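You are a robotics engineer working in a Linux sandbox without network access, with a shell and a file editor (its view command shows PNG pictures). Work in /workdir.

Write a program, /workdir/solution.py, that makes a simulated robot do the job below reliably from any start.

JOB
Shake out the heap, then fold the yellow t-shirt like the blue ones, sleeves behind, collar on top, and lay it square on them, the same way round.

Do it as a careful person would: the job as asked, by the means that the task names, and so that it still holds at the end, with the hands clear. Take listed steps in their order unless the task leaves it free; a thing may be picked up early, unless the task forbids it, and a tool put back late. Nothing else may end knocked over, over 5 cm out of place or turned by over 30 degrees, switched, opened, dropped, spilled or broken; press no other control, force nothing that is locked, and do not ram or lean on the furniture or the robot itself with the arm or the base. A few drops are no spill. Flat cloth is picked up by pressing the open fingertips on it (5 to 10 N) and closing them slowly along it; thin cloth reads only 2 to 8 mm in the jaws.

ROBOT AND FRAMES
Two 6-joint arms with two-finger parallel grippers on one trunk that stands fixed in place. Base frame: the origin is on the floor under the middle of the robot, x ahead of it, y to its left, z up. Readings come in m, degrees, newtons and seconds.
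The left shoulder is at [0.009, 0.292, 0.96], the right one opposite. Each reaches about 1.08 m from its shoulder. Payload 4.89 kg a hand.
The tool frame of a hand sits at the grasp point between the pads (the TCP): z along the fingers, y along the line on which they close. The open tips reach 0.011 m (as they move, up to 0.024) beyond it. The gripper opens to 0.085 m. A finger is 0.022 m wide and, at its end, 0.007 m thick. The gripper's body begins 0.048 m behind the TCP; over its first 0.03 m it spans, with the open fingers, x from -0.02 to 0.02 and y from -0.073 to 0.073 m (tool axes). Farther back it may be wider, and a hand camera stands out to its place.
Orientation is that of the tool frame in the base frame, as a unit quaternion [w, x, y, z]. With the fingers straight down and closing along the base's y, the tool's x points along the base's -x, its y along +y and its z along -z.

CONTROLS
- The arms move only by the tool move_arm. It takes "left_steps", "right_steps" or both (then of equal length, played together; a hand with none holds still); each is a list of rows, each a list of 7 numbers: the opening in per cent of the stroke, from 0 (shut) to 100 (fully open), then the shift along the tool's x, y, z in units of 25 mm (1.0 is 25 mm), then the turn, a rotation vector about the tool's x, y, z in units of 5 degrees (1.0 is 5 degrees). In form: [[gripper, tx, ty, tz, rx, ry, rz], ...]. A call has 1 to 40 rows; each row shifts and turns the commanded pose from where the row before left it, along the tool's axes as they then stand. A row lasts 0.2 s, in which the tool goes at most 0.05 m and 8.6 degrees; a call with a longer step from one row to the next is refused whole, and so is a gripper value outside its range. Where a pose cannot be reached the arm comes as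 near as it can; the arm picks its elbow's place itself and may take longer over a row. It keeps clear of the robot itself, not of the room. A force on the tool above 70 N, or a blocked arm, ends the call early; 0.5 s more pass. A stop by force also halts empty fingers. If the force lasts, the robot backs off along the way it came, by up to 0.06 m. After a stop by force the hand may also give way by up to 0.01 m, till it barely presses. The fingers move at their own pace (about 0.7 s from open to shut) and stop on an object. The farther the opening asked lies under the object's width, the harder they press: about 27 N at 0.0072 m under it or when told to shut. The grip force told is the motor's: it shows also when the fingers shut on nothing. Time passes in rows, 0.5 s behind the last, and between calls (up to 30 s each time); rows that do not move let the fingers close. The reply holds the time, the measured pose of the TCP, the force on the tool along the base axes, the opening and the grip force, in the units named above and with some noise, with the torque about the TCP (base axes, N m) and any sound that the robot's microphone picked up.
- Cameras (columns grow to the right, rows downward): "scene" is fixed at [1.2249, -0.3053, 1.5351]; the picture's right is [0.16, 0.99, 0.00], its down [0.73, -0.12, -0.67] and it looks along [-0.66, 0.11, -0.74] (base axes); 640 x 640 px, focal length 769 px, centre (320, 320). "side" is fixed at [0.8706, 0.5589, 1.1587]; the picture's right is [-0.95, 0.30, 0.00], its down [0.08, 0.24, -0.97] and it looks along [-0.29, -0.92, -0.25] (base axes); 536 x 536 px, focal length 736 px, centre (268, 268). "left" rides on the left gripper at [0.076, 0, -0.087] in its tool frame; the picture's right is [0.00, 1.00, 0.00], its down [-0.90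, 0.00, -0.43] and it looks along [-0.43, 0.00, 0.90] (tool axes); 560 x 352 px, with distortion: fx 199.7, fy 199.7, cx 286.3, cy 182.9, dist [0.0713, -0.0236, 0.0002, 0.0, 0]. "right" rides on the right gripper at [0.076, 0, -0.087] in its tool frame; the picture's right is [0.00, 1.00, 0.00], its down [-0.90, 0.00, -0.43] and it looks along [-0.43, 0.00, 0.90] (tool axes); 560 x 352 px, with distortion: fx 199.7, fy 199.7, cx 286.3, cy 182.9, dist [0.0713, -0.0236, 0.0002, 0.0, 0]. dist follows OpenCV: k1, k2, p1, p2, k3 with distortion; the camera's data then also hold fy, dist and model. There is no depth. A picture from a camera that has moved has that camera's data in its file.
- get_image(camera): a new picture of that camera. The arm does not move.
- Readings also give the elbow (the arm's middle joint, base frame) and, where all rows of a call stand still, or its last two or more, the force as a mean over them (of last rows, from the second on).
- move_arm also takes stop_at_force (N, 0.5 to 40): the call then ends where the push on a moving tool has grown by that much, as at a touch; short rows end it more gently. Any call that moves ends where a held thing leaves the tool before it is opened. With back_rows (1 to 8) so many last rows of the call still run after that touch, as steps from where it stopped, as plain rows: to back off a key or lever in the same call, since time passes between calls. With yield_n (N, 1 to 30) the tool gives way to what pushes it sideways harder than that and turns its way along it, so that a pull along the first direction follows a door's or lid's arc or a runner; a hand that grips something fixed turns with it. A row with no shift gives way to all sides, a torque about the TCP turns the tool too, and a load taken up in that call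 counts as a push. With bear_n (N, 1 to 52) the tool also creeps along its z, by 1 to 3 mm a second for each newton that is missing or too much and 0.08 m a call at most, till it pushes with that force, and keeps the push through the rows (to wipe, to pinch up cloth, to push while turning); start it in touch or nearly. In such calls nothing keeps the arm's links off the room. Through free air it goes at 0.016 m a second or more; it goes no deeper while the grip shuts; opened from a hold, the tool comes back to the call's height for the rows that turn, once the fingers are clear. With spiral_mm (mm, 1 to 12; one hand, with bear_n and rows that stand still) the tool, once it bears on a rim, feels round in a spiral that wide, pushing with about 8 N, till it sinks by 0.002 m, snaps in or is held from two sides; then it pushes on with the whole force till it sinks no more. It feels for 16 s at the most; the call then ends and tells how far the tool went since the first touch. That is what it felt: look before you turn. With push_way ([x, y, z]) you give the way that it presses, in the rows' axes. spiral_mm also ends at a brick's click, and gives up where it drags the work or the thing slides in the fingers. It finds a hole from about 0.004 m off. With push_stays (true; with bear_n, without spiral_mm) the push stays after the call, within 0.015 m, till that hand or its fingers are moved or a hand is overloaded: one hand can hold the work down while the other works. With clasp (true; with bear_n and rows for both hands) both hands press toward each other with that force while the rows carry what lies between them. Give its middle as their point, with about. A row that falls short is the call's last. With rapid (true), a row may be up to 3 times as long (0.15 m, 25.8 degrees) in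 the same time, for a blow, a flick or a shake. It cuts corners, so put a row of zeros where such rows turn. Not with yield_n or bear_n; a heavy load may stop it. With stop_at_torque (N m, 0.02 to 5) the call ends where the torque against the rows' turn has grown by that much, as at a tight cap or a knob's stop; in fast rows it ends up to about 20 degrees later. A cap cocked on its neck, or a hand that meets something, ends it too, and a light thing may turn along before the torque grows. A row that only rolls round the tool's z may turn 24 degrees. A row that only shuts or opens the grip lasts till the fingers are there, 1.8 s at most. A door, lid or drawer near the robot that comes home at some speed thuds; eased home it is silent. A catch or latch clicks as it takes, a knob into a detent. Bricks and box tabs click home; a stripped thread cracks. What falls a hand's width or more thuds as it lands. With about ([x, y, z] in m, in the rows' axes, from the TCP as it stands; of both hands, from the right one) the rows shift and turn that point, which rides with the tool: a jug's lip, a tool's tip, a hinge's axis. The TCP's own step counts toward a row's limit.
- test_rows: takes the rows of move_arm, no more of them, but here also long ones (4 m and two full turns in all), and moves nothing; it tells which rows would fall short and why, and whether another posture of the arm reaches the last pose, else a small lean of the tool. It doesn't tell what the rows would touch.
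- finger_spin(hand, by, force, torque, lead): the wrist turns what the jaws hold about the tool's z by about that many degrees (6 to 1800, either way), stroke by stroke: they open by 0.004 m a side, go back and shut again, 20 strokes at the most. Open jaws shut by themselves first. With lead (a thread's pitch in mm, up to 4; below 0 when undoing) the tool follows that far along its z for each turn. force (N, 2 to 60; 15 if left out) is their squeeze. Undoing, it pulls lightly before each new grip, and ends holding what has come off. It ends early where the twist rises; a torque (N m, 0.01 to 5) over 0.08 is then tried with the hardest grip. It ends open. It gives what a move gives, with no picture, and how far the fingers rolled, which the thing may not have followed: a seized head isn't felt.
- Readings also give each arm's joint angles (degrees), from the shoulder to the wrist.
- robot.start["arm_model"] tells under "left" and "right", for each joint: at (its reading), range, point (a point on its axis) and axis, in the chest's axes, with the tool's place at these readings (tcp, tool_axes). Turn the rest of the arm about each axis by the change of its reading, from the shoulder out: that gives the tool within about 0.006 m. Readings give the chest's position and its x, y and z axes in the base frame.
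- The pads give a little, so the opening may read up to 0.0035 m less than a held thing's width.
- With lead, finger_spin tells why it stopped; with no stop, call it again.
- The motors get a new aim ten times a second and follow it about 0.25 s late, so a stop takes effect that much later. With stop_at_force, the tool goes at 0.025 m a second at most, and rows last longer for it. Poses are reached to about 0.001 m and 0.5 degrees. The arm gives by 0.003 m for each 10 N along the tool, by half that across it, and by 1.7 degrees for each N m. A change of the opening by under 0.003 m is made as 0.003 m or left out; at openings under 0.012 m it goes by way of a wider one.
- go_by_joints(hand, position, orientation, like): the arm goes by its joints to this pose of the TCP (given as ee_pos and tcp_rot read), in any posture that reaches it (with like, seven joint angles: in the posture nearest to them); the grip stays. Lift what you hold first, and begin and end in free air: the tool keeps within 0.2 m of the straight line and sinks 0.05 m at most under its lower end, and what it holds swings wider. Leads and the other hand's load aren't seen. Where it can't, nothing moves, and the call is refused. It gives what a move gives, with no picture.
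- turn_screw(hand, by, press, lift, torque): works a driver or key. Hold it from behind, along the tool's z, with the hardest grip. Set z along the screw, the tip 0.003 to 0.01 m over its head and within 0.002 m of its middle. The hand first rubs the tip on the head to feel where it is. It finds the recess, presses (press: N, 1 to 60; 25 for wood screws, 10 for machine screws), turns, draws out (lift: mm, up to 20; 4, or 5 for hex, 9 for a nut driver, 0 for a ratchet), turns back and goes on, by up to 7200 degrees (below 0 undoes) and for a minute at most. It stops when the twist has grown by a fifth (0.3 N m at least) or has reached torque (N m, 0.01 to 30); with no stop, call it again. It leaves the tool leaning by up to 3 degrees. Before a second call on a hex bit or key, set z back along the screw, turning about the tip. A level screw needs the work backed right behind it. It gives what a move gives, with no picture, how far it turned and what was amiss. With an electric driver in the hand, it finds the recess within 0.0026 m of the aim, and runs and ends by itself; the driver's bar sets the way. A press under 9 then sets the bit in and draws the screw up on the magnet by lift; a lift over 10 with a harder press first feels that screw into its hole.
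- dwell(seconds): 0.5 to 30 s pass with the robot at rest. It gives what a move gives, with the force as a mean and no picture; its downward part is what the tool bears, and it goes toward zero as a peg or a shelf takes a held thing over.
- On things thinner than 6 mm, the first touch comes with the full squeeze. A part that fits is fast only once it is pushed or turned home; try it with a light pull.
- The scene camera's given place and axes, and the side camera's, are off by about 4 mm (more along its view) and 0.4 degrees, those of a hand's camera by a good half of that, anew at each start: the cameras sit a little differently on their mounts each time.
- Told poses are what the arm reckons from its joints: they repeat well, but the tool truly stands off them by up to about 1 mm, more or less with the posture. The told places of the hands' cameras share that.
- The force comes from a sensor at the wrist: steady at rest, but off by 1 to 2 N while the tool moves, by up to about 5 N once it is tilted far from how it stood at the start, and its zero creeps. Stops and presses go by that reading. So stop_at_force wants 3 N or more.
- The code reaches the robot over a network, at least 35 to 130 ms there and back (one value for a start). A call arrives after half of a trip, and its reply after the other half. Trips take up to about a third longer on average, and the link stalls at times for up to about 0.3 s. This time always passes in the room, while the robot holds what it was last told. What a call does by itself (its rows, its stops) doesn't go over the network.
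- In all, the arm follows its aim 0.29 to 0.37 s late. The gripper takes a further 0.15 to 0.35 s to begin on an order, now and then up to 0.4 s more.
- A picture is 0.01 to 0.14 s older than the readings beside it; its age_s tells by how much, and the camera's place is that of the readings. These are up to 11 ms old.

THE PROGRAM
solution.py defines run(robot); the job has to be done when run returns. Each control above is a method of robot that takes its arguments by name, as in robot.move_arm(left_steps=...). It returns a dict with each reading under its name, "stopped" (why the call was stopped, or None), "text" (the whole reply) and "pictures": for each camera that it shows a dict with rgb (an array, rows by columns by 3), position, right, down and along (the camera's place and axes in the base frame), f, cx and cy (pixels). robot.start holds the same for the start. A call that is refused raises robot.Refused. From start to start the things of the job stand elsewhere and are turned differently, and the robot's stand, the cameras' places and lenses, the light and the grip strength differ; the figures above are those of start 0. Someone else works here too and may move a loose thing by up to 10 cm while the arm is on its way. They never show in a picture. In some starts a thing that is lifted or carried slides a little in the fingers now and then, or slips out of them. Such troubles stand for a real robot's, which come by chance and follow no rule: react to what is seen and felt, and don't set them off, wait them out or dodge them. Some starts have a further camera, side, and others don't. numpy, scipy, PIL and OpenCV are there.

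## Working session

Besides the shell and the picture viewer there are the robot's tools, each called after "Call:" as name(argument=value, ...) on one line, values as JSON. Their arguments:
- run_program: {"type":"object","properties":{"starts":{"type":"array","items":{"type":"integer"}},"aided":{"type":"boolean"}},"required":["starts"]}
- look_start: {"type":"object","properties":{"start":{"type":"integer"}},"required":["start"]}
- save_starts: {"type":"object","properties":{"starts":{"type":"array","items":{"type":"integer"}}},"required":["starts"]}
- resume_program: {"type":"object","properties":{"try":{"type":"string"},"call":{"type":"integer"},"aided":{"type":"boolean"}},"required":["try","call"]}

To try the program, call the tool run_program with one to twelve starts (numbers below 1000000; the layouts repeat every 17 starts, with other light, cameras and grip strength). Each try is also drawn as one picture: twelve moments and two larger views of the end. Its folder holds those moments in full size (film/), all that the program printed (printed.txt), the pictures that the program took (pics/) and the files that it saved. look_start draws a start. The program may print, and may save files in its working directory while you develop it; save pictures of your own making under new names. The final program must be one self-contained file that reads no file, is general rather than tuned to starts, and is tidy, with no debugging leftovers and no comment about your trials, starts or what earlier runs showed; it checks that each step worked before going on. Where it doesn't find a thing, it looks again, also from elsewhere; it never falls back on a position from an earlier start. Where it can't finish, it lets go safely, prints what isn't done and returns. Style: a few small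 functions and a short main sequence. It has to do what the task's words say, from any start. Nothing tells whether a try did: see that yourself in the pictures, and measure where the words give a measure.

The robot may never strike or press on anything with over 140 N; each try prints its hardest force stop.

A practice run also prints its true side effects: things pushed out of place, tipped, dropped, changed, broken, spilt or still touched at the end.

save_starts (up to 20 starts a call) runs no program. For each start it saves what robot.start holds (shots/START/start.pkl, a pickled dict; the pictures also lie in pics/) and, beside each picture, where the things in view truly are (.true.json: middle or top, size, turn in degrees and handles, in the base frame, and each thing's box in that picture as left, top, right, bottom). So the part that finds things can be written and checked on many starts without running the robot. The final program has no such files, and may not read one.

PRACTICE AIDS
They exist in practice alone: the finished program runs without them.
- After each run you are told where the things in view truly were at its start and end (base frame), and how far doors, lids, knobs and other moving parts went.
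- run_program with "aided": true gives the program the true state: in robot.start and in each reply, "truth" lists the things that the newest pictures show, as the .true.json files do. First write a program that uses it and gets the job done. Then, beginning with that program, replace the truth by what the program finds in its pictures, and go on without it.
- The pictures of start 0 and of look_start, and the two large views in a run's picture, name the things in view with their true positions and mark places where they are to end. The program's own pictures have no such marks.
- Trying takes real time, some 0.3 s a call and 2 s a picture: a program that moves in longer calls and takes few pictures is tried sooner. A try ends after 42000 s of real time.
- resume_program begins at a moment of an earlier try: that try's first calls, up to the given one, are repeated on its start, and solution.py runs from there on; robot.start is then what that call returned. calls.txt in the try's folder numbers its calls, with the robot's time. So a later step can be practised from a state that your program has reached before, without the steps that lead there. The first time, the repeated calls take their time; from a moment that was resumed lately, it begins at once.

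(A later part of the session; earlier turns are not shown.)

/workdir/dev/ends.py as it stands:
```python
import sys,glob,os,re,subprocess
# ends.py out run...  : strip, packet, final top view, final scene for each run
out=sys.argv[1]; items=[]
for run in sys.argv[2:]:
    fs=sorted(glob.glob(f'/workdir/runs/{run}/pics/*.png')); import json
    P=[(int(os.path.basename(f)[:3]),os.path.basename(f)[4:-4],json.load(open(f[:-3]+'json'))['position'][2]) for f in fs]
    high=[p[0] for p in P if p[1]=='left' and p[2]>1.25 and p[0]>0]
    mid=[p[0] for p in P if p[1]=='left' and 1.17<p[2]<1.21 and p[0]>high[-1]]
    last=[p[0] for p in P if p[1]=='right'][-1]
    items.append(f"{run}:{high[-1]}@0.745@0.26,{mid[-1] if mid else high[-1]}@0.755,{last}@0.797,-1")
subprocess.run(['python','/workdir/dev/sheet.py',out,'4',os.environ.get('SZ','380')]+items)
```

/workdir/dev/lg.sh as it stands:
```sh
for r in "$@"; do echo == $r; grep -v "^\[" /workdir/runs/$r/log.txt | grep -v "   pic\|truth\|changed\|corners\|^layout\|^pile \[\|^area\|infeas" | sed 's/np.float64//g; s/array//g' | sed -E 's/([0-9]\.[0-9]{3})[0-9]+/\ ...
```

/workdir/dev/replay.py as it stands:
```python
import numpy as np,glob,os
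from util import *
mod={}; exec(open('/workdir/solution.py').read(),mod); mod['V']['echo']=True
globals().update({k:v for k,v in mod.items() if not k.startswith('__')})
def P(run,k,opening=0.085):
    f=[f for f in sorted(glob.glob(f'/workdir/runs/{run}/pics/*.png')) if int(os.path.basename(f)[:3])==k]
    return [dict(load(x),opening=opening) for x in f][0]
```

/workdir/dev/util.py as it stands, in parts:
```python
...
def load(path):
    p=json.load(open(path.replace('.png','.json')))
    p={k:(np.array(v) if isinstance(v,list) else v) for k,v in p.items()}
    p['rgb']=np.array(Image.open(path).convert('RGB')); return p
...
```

```bash
cd /workdir/dev; SZ=400 python ends.py /tmp/e1.png 020_start707386 020_start707178 020_start211445 020_start763907;  SZ=400 python ends.py /tmp/e2.png 020_start873167 020_start530630 020_start509969 020_start545259; SZ=400 python ends.py /tmp/e3.png 020_start427708 020_start484162 020_start621952 020_start193505; python packets.py 020 | cut -c1-240; bash lg.sh 020_start707386 020_start530630 020_start509969
```

```text
020_start193505 L11 y0.34 strip  -2.0 hem  -3.0 top  -6.2 w0.174 | packet  -0.6 fold   0.6 foldside -0.008 w0.178 | final w0.187 fold-axis  -0.7 | grips ['4.8', '6.4'] ['-92', '88'] [0.04, 0.04]
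020_start211445 L16 y0.55 strip   0.2 hem  -0.6 top  -1.4 w0.182 | packet   6.7 fold   6.4 foldside -0.019 w0.185 | final w0.189 fold-axis   3.0 | grips ['4.1', '4.4'] ['-90', '110'] [0.26, 0.06]
020_start427708 L 5 y0.51 strip  -1.3 hem   1.9 top  -2.0 w0.177 | packet   1.3 fold  -0.4 foldside -0.004 w0.180 | final w0.217 fold-axis  12.8 | grips ['3.2', '5.6'] ['-91', '99'] [0.15, 0.06]
020_start484162 L 2 y0.42 strip   0.2 hem   5.1 top  -0.8 w0.182 | packet   0.8 fold   2.9 foldside -0.012 w0.186 | final w0.198 fold-axis   4.1 | grips ['3.2', '4.8'] ['-90', '90'] [0.04, 0.04]
020_start509969 L 3 y0.42 strip   4.1 hem   6.0 top   1.9 w0.179 | packet   0.6 fold   6.8 foldside -0.006 w0.181 | final w0.195 fold-axis   6.9 | grips ['3.2', '6.5'] ['-86', '94'] [0.07, 0.07]
020_start530630 L 9 y0.42 strip   0.4 hem  -4.7 top   0.0 w0.188 | packet   4.7 fold   8.7 foldside -0.024 w0.208 | final w0.222 fold-axis  10.6 | grips ['6.0', '4.1'] ['-90', '90'] [0.04, 0.04]
020_start545259 L 1 y0.48 strip   1.2 hem   1.6 top   1.9 w0.172 | packet   1.3 fold   0.4 foldside  0.007 w0.171 | final w0.183 fold-axis   3.1 | grips ['6.3', '3.5'] ['-89', '91'] [0.16, 0.06]
020_start621952 L 7 y0.20 strip   0.5 hem   0.4 top   0.0 w0.177 | packet   1.8 fold   4.1 foldside -0.011 w0.179 | final w0.189 fold-axis  -4.8 | grips ['4.0', '6.4'] ['-90', '90'] [0.05, 0.05]
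020_start707178 L12 y0.55 strip   3.0 hem   1.2 top   1.6 w0.178 | packet   6.5 fold   9.1 foldside -0.005 w0.177 | final w0.197 fold-axis   8.7 | grips ['4.4', '4.4'] ['-87', '113'] [0.25, 0.07]
020_start707386 L16 y0.54 strip  -7.1 hem  -0.2 top  -7.3 w0.183 | packet   3.1 fold   6.5 foldside -0.023 w0.202 | final w0.225 fold-axis   9.8 | grips ['2.9', '4.7'] ['-87', '113'] [0.2, 0.07]
020_start763907 L12 y0.55 strip  -0.9 hem   1.6 top  -1.0 w0.181 | packet   2.5 fold   1.6 foldside  0.003 w0.184 | final w0.196 fold-axis   5.6 | grips ['3.8', '5.3'] ['-91', '109'] [0.24, 0.07]
020_start873167 L13 y0.33 strip  -2.0 hem  -0.5 top  -5.4 w0.182 | packet  -0.8 fold  -1.6 foldside -0.018 w0.175 | final w0.192 fold-axis   0.2 | grips ['3.6', '7.2'] ['-92', '88'] [0.04, 0.04]
== 020_start707386
wall 0.934
flat [([0.352, 0.549])] [-1. -0.] 0.284 0.770
hem end 0.7 -20
flat [] [-1. -0.] 0.439 1.0
-1/0.3:0.128 -1/0.022:0.057 -1/0.38:-0.004 -1/0.3:-0.001 -1/0.022:-0.000 1/0.3:0.136 1/0.022:0.035 1/0.38:0.013 1/0.3:0.010 1/0.022:-0.042 
band {'middle': ([0.59 , 0.545]), 'along': ([ 0.992, -0.123]), 'length': (0.441), 'width': (0.183), 'widths': ([0.188, 0.188, 0.188, 0.186, 0.188, 0.184, 0.174, 0.166, 0.158])}
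top limit 0.614 excess 0.203 pull 0.069
hem seen from [0.438 0.563] middle [0.63 0.549] askew 0.011 lead -0.003
hem seen from [0.531 0.561] middle [0.619 0.546] askew 0.003 lead 0.002
hem seen from [0.579 0.551] middle [0.616 0.546] askew 0.001 lead -0.009
packet {'middle': ([0.565, 0.546]), 'along': ([0.999, 0.055]), 'length': (0.231), 'width': (0.201), 'widths': ([0.202, 0.2 , 0.202, 0.202, 0.204, 0.204, 0.204, 0.202, 0.194])} [([0.577, 0.507])]
pile now (([ 0.01 , -0.004]), (-0.420), 0.207, 0.191)
== 020_start530630
wall 0.87
flat [([0.366, 0.425])] [-1. -0.] 0.279 0.754
hem end 0.755 0
flat [] [-1. -0.] 0.443 1.0
-1/0.3:0.115 -1/0.022:0.043 -1/0.38:0.013 -1/0.3:0.018 -1/0.022:0.001 1/0.3:0.156 1/0.022:0.027 1/0.38:0.005 1/0.3:0.007 1/0.022:-0.010 
band {'middle': ([0.573, 0.423]), 'along': ([1. , 0.008]), 'length': (0.436), 'width': (0.187), 'widths': ([0.182, 0.182, 0.186, 0.19 , 0.19 , 0.19 , 0.188, 0.182, 0.176])}
top limit 0.765 excess 0.035 pull 0.035
hem seen from [0.585 0.424] middle [0.762 0.424] askew 0.003 lead 0.006
hem seen from [0.662 0.424] middle [0.751 0.42 ] askew 0.001 lead 0.000
hem seen from [0.711 0.42 ] middle [0.748 0.416] askew -0.001 lead None
packet {'middle': ([0.69 , 0.408]), 'along': ([0.997, 0.083]), 'length': (0.228), 'width': (0.207), 'widths': ([0.208, 0.21 , 0.212, 0.214, 0.21 , 0.208, 0.204, 0.198, 0.192])} [([0.695, 0.396])]
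pile now (([ 0.009, -0.011]), (1.970), 0.195, 0.192)
== 020_start509969
wall 0.87
flat [([0.371, 0.422])] [-0.998 -0.07 ] 0.286 0.770
hem end 0.755 0
flat [] [-0.999 -0.052] 0.436 1.0
-1/0.3:0.107 -1/0.022:0.055 -1/0.38:-0.008 -1/0.3:-0.005 -1/0.022:-0.001 1/0.3:0.117 1/0.022:0.050 1/0.38:-0.004 1/0.3:-0.003 1/0.022:0.005 
band {'middle': ([0.587, 0.418]), 'along': ([0.997, 0.071]), 'length': (0.432), 'width': (0.179), 'widths': ([0.172, 0.172, 0.172, 0.176, 0.18 , 0.182, 0.182, 0.182, 0.182])}
top limit 0.745 excess 0.068 pull 0.068
hem seen from [0.566 0.416] middle [0.731 0.414] askew -0.0 lead 0.000
hem seen from [0.631 0.407] middle [0.729 0.414] askew -0.0 lead -0.001
hem seen from [0.689 0.411] middle [0.731 0.414] askew -0.0 lead 0.000
packet {'middle': ([0.668, 0.41 ]), 'along': ([1. , 0.01]), 'length': (0.239), 'width': (0.180), 'widths': ([0.178, 0.18 , 0.182, 0.182, 0.182, 0.18 , 0.18 , 0.178, 0.168])} [([0.676, 0.382])]
pile now (([0.008, 0.006]), (0.611), 0.207, 0.173)
```

View /tmp/e1.png

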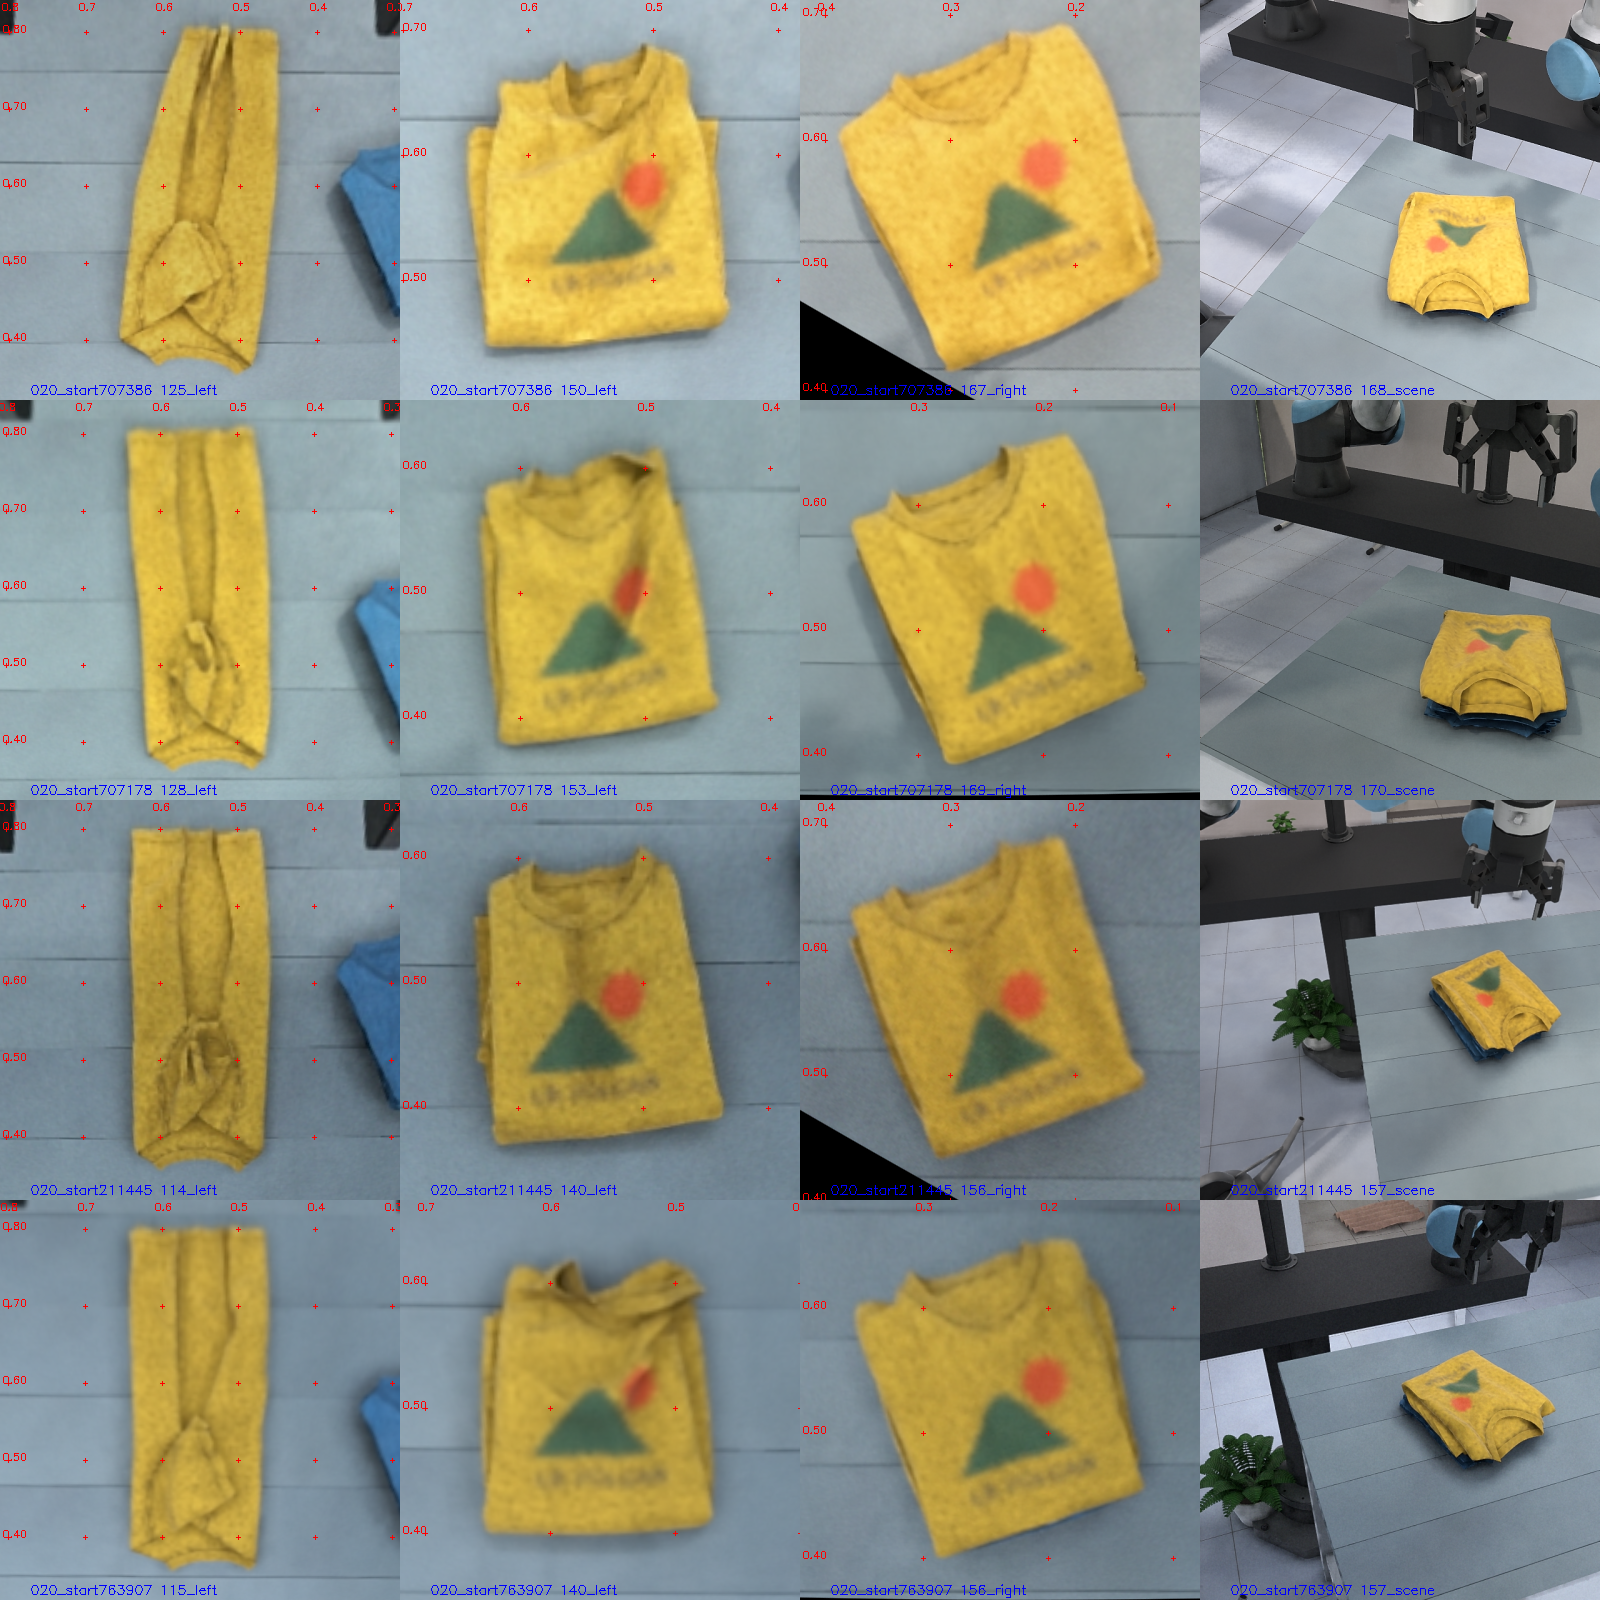

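View /tmp/e2.png

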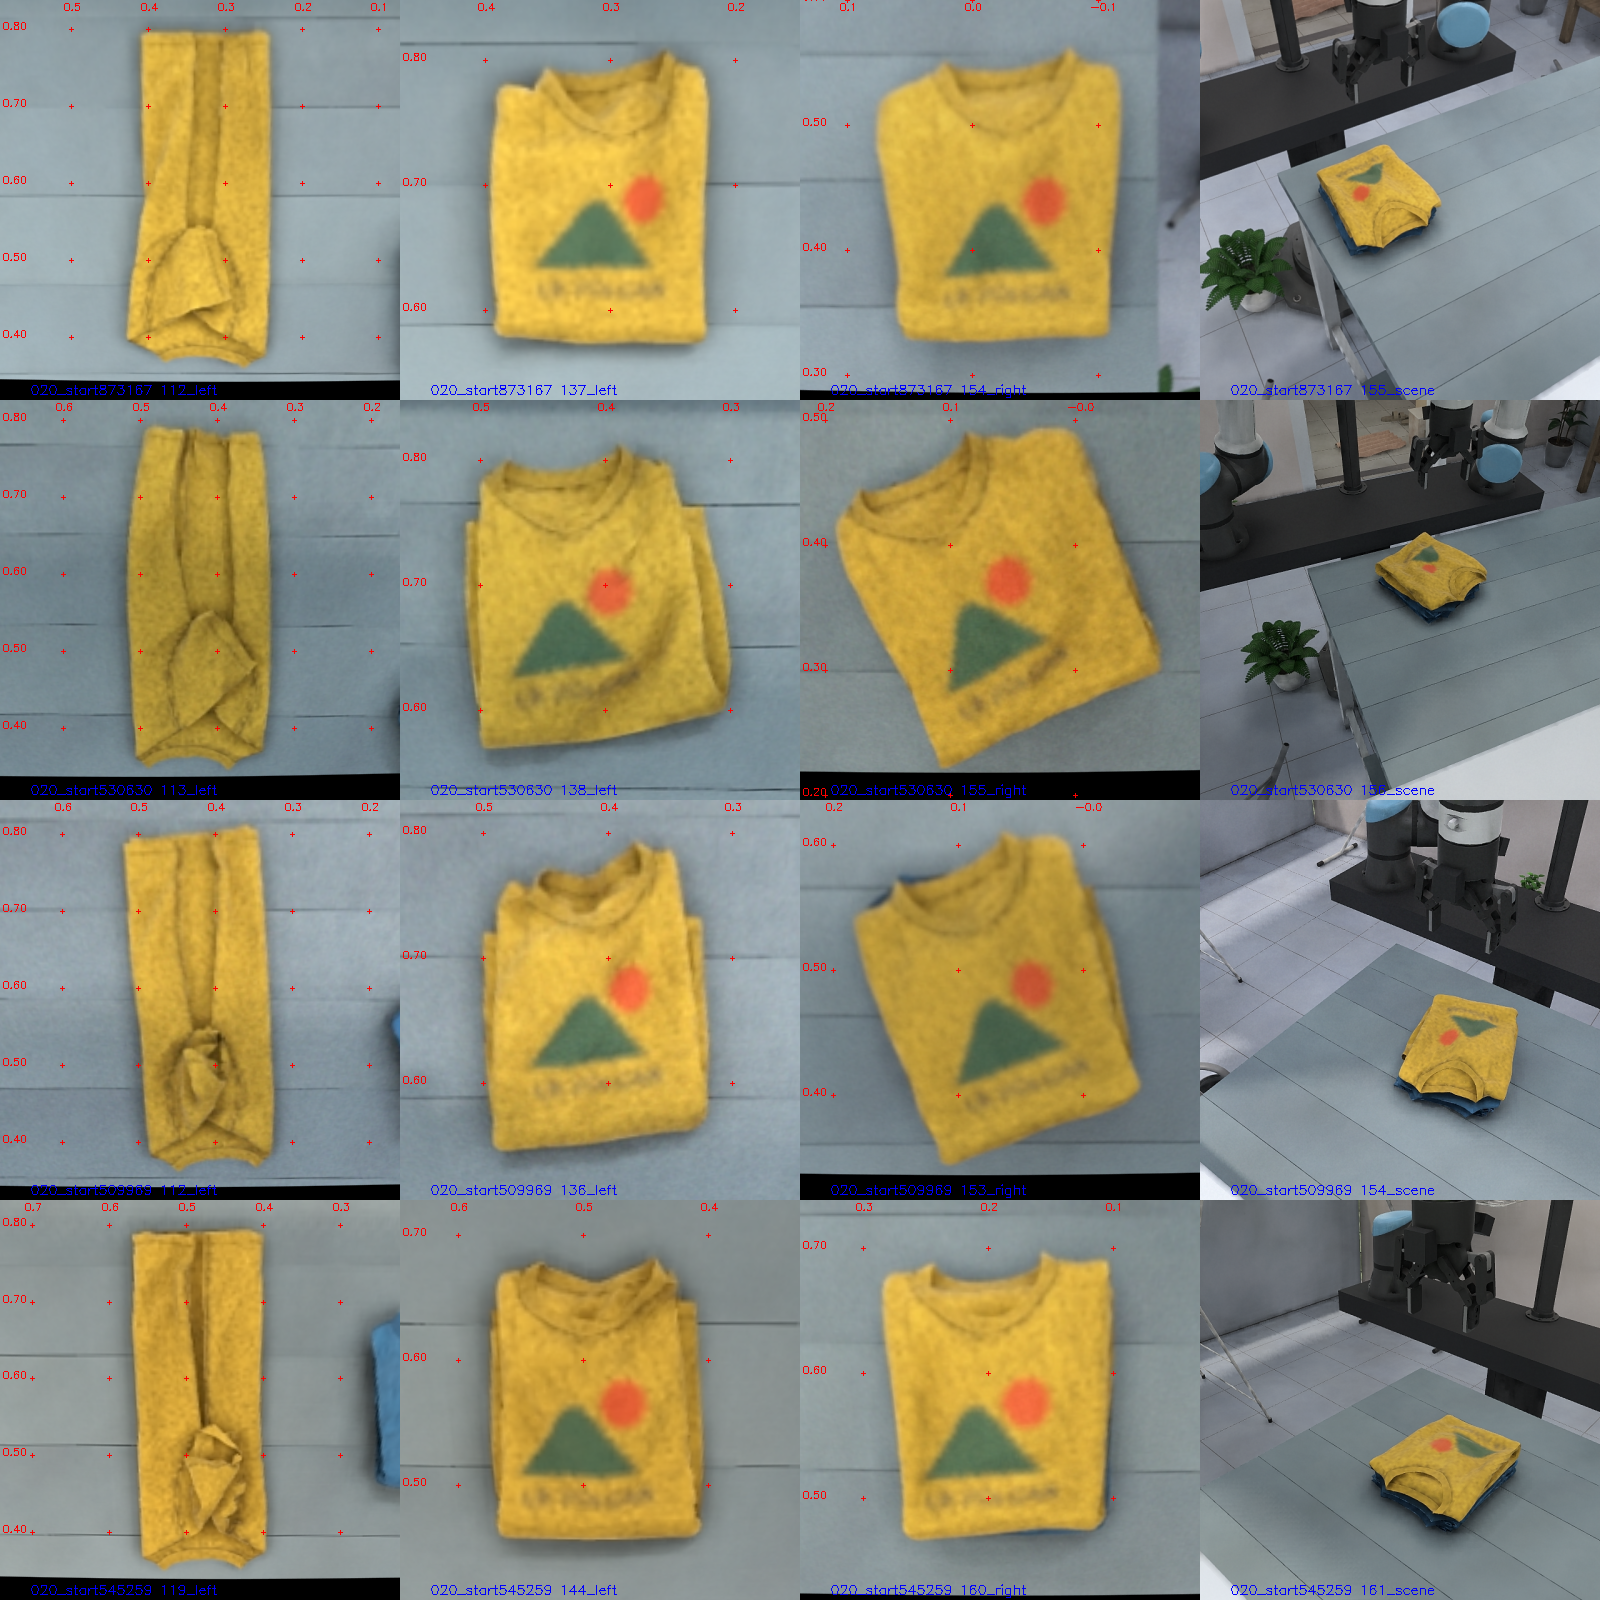

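View /tmp/e3.png

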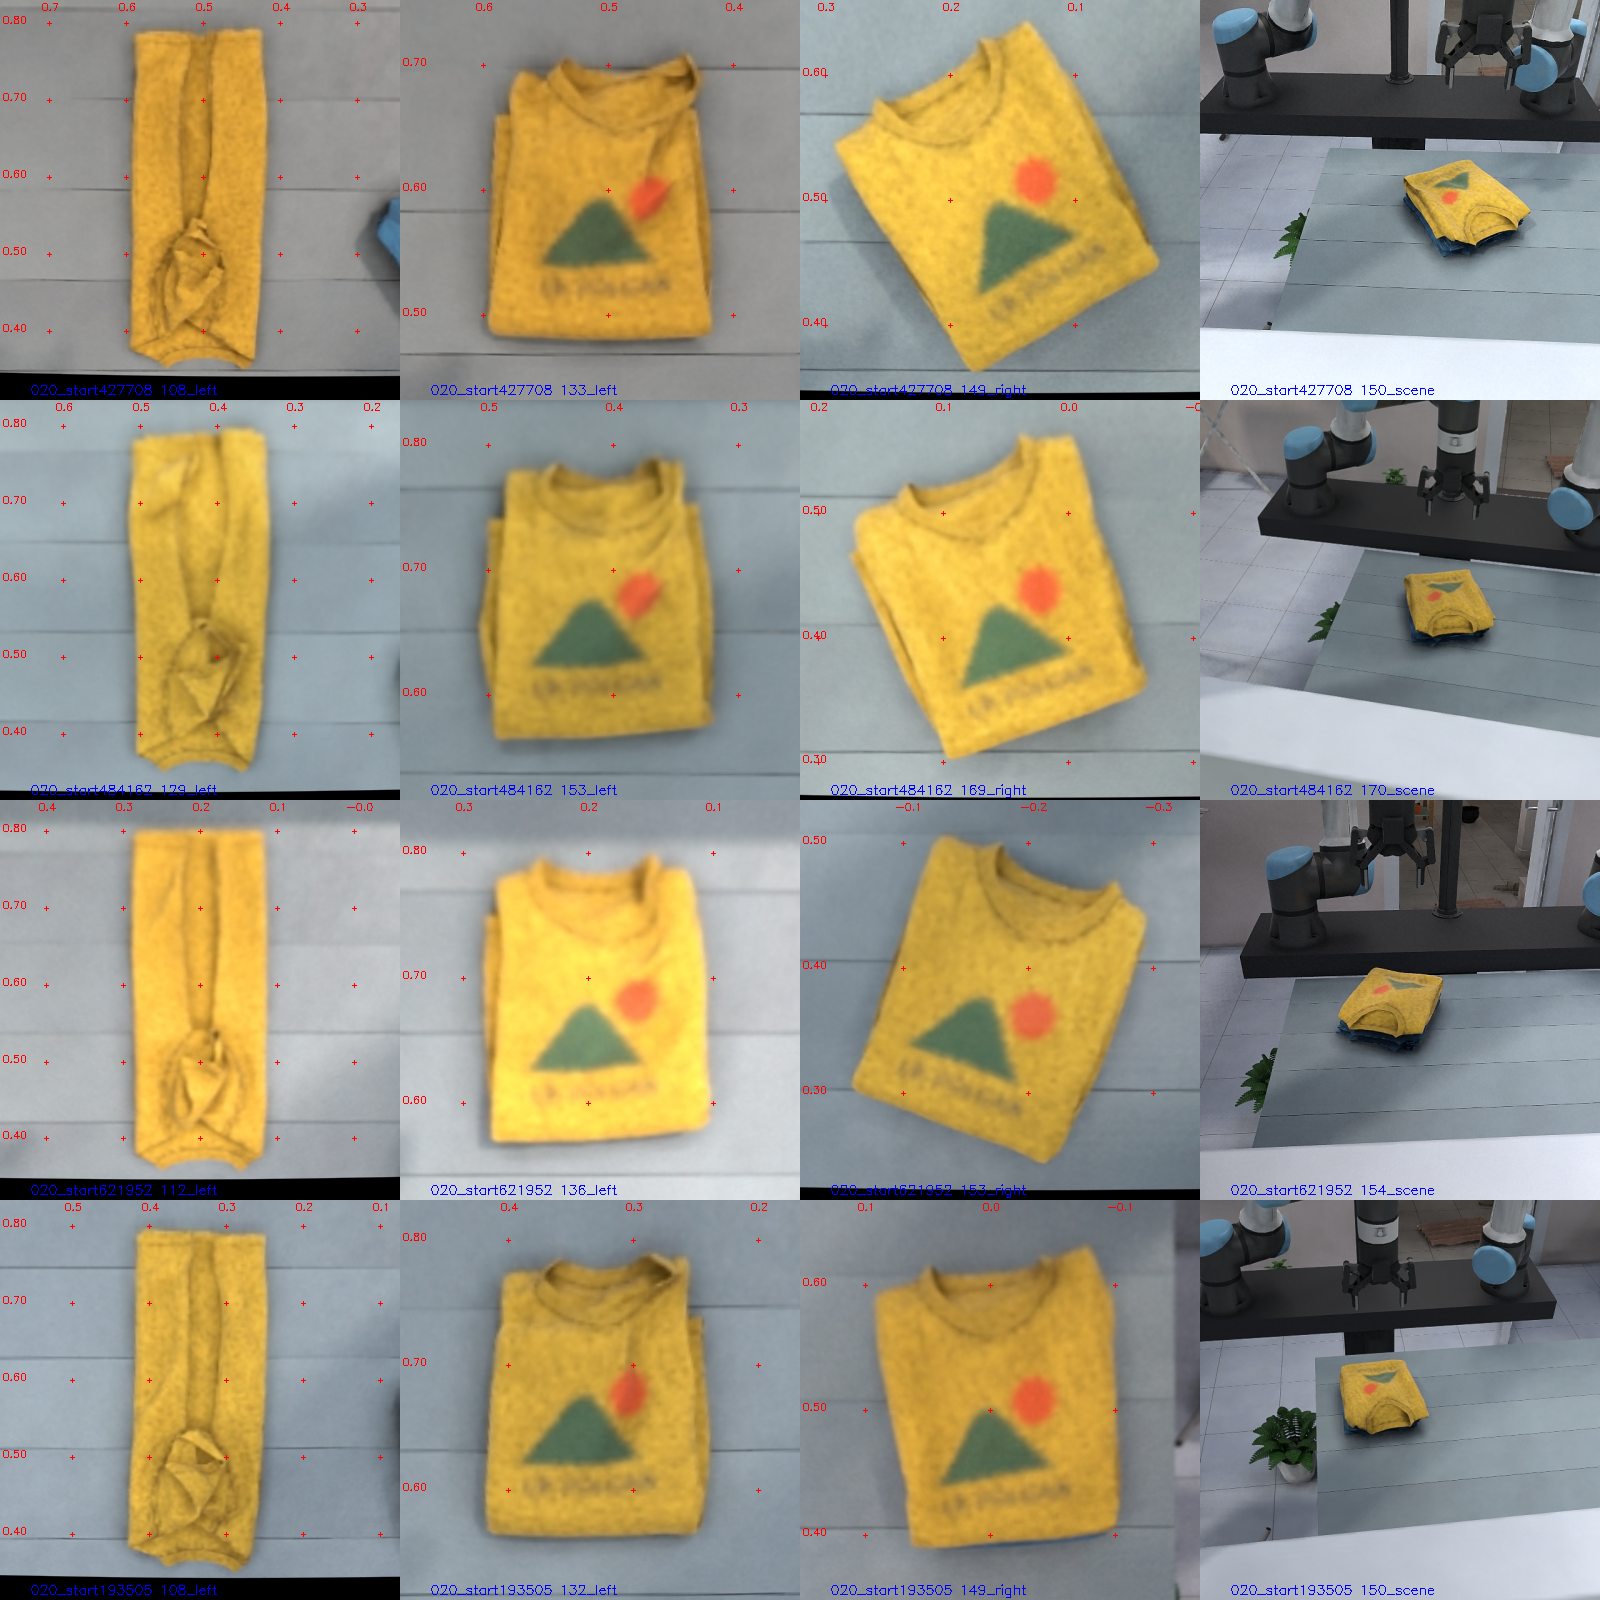

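```bash
cd /workdir; ls runs/020_start530630; cat runs/020_start530630/printed.txt; ls runs/020_start530630/pics | tail -5; python -c "
import json
print(json.load(open('runs/020_start530630/pics/156_scene.json')).keys())"; tail -3 runs/020_start530630/log.txt | cut -c1-700; grep -n "" runs/020_start530630/calls.txt | cut -c1-110 | sed -n 25,129p
```

```text
calls.txt
film
film.png
log.txt
pics
printed.txt
solution.py
off [-0.004  0.005] size 0.229 0.21 fill 0.945
Not done neatly: the shirt lies folded on the pile, its edges within 1.9 cm and its size within 2.9 cm of the pile's.
149_right.png
155_right.json
155_right.png
156_scene.json
156_scene.png
dict_keys(['position', 'right', 'down', 'along', 'f', 'cx', 'cy', 'age_s'])
[ 4095s  204.8] 19r l:[0.45, 0.801, 1.1] y0 l[0, 0] w85.2 F[0.4, -0.1, 0.3] r:[0.412, 0.058, 1.045] y0 l[-3, 0] w84.7 F[0.2, 0.5, -0.7] 
   truth right {'centre': [0.36, 0.061, 0.794], 'top_z': 0.812, 'own_corners': [[0.419, 0.135, 0.788], [0.451, 0.017, 0.793], [0.418, 0.077, 0.791], [0.395, 0.032, 0.786]], 'lies_open': 0.32, 'neck': [0.461, 0.129, 0.783]}
   truth scene {'centre': [0.36, 0.061, 0.794], 'top_z': 0.812, 'own_corners': [[0.419, 0.135, 0.788], [0.451, 0.017, 0.793], [0.418, 0.077, 0.791], [0.395, 0.032, 0.786]], 'lies_open': 0.32, 'neck': [0.461, 0.129, 0.783]}
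25:25 44.4 s move_arm
26:26 47.3 s move_arm
27:27 51.3 s move_arm
28:28 51.4 s get_image
29:29 56.0 s move_arm
30:30 56.1 s get_image
31:31 56.3 s get_image
32:32 58.0 s move_arm
33:33 60.8 s move_arm
34:34 63.3 s move_arm
35:35 65.2 s move_arm
36:36 67.8 s move_arm
37:37 69.9 s move_arm
38:38 71.4 s move_arm
39:39 73.6 s move_arm
40:40 77.9 s move_arm
41:41 78.0 s get_image
42:42 79.1 s move_arm
43:43 79.2 s get_image
44:44 80.3 s move_arm
45:45 80.4 s get_image
46:46 83.2 s move_arm
47:47 83.3 s get_image
48:48 85.0 s move_arm
49:49 87.0 s move_arm
50:50 90.1 s move_arm
51:51 92.3 s move_arm
52:52 94.8 s move_arm
53:53 95.0 s get_image
54:54 96.0 s move_arm
55:55 96.1 s get_image
56:56 99.1 s move_arm
57:57 99.2 s get_image
58:58 100.9 s move_arm
59:59 102.8 s move_arm
60:60 104.8 s move_arm
61:61 106.9 s move_arm
62:62 109.5 s move_arm
63:63 109.6 s get_image
64:64 110.7 s move_arm
65:65 110.8 s get_image
66:66 111.8 s move_arm
67:67 111.9 s get_image
68:68 113.0 s move_arm
69:69 113.1 s get_image
70:70 116.0 s move_arm
71:71 116.1 s get_image
72:72 117.7 s move_arm
73:73 119.7 s move_arm
74:74 122.9 s move_arm
75:75 125.0 s move_arm
76:76 127.6 s move_arm
77:77 127.7 s get_image
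78:78 130.6 s move_arm
79:79 130.7 s get_image
80:80 132.3 s move_arm
81:81 135.0 s move_arm
82:82 136.9 s move_arm
83:83 139.1 s move_arm
84:84 141.7 s move_arm
85:85 141.8 s get_image
86:86 142.8 s move_arm
87:87 142.9 s get_image
88:88 144.0 s move_arm
89:89 144.1 s get_image
90:90 145.1 s move_arm
91:91 145.3 s get_image
92:92 146.3 s move_arm
93:93 146.5 s get_image
94:94 151.7 s move_arm
95:95 151.8 s get_image
96:96 152.1 s get_image
97:97 154.6 s move_arm
98:98 157.2 s move_arm
99:99 159.2 s move_arm
100:100 161.4 s move_arm
101:101 161.5 s get_image
102:102 161.7 s get_image
103:103 163.2 s move_arm
104:104 163.2 s get_image
105:105 163.4 s get_image
106:106 164.7 s move_arm
107:107 164.8 s get_image
108:108 165.0 s get_image
109:109 166.7 s move_arm
110:110 168.9 s move_arm
111:111 172.3 s move_arm
112:112 172.4 s get_image
113:113 176.3 s move_arm
114:114 176.4 s get_image
115:115 181.6 s move_arm
116:116 181.8 s get_image
117:117 182.0 s get_image
118:118 183.6 s move_arm
119:119 186.4 s move_arm
120:120 188.8 s move_arm
121:121 192.0 s move_arm
122:122 192.1 s get_image
123:123 192.2 s get_image
124:124 194.9 s move_arm
125:125 197.0 s move_arm
126:126 199.3 s move_arm
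127:127 204.8 s move_arm
128:128 204.9 s get_image
129:129 205.1 s get_image
```

```bash
cd /workdir/dev; cat flaps2.py; cat sheet.py | head -30; python flaps2.py /tmp/f.png 020_start530630 020_start707386 020_start484162 020_start545259
```

```text
import sys,glob,os,json,subprocess,re
# flaps2.py out run... : the high views that follow a move of the cloth, from the flat shirt on
out=sys.argv[1]; items=[]; n=int(os.environ.get('N','5'))
for run in sys.argv[2:]:
    fs=sorted(glob.glob(f'/workdir/runs/{run}/pics/*.png'))
    P=[(int(os.path.basename(f)[:3]),os.path.basename(f)[4:-4],json.load(open(f[:-3]+'json'))['position'][2]) for f in fs]
    high=[p[0] for p in P if p[1]=='left' and p[2]>1.25 and p[0]>0]
    keep=[k for i,k in enumerate(high) if i and k-high[i-1]>4][int(os.environ.get('SKIP','2')):]
    if P[5][1]=='right' and keep and not any(p[1]=='left' and p[2]>1.25 and 4<p[0]<11 for p in P): keep=[k for i,k in enumerate(high) if i and k-high[i-1]>4][1:]
    keep=(keep+keep[-1:]*n)[:n]
    items.append(f"{run}:"+",".join(f"{k}@0.745@0.27" for k in keep))
subprocess.run(['python','/workdir/dev/sheet.py',out,str(n),os.environ.get('SZ','300')]+items)
import sys,glob,os,numpy as np,cv2
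from util import *
# usage: sheet.py out cols size item...   item = run:idx[@z[@R]] (top view for hand cams with @z, else raw picture)
out,cols,size=sys.argv[1],int(sys.argv[2]),int(sys.argv[3]); ims=[]
for a in sys.argv[4:]:
    run,_,sels=a.partition(':')
    fs=sorted(glob.glob(f'/workdir/runs/{run}/pics/*.png'))
    for sel in sels.split(','):
        sel,*zr=sel.split('@'); k=int(sel)
        f=fs[k] if k<0 else [f for f in fs if int(os.path.basename(f)[:3])==k][0]
        p=load(f)
        if zr:
            z=float(zr[0]); R=float(zr[1]) if len(zr)>1 else 0.16
            big=top(p,z,0.1,1.1,-0.5,1.1,0.004).astype(float); m=((np.minimum(big[...,0],big[...,1])-big[...,2])/(big.max(-1)+12)>0.25)&(big[...,0]>big[...,1])
            n,lab,st,cen=cv2.connectedComponentsWithStats(m.astype(np.uint8)); c=p['position'][:2]
            if n>1:
                i=1+np.argmax(st[1:,4]); x,y,w,h=st[i,:4]; c=np.array([1.1-(y+h/2)*0.004,1.1-(x+w/2)*0.004])
            box=(c[0]-R,c[0]+R,c[1]-R,c[1]+R); res=2*R/size
            im=grid(top(p,z,*box,res),*box,res)[:size,:size]
        else:
            im=p['rgb']; h,w=im.shape[:2]; 
            if w>h: im=im[:,(w-h)//2:(w+h)//2]
            im=cv2.resize(im,(size,size),interpolation=cv2.INTER_AREA if h>size else cv2.INTER_CUBIC)
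        im=np.ascontiguousarray(im); cv2.putText(im,f'{run} {os.path.basename(f)[:-4]}',(30,im.shape[0]-6),0,0.45,(0,0,255),1); ims.append(im)
montage(ims,cols,out)
```

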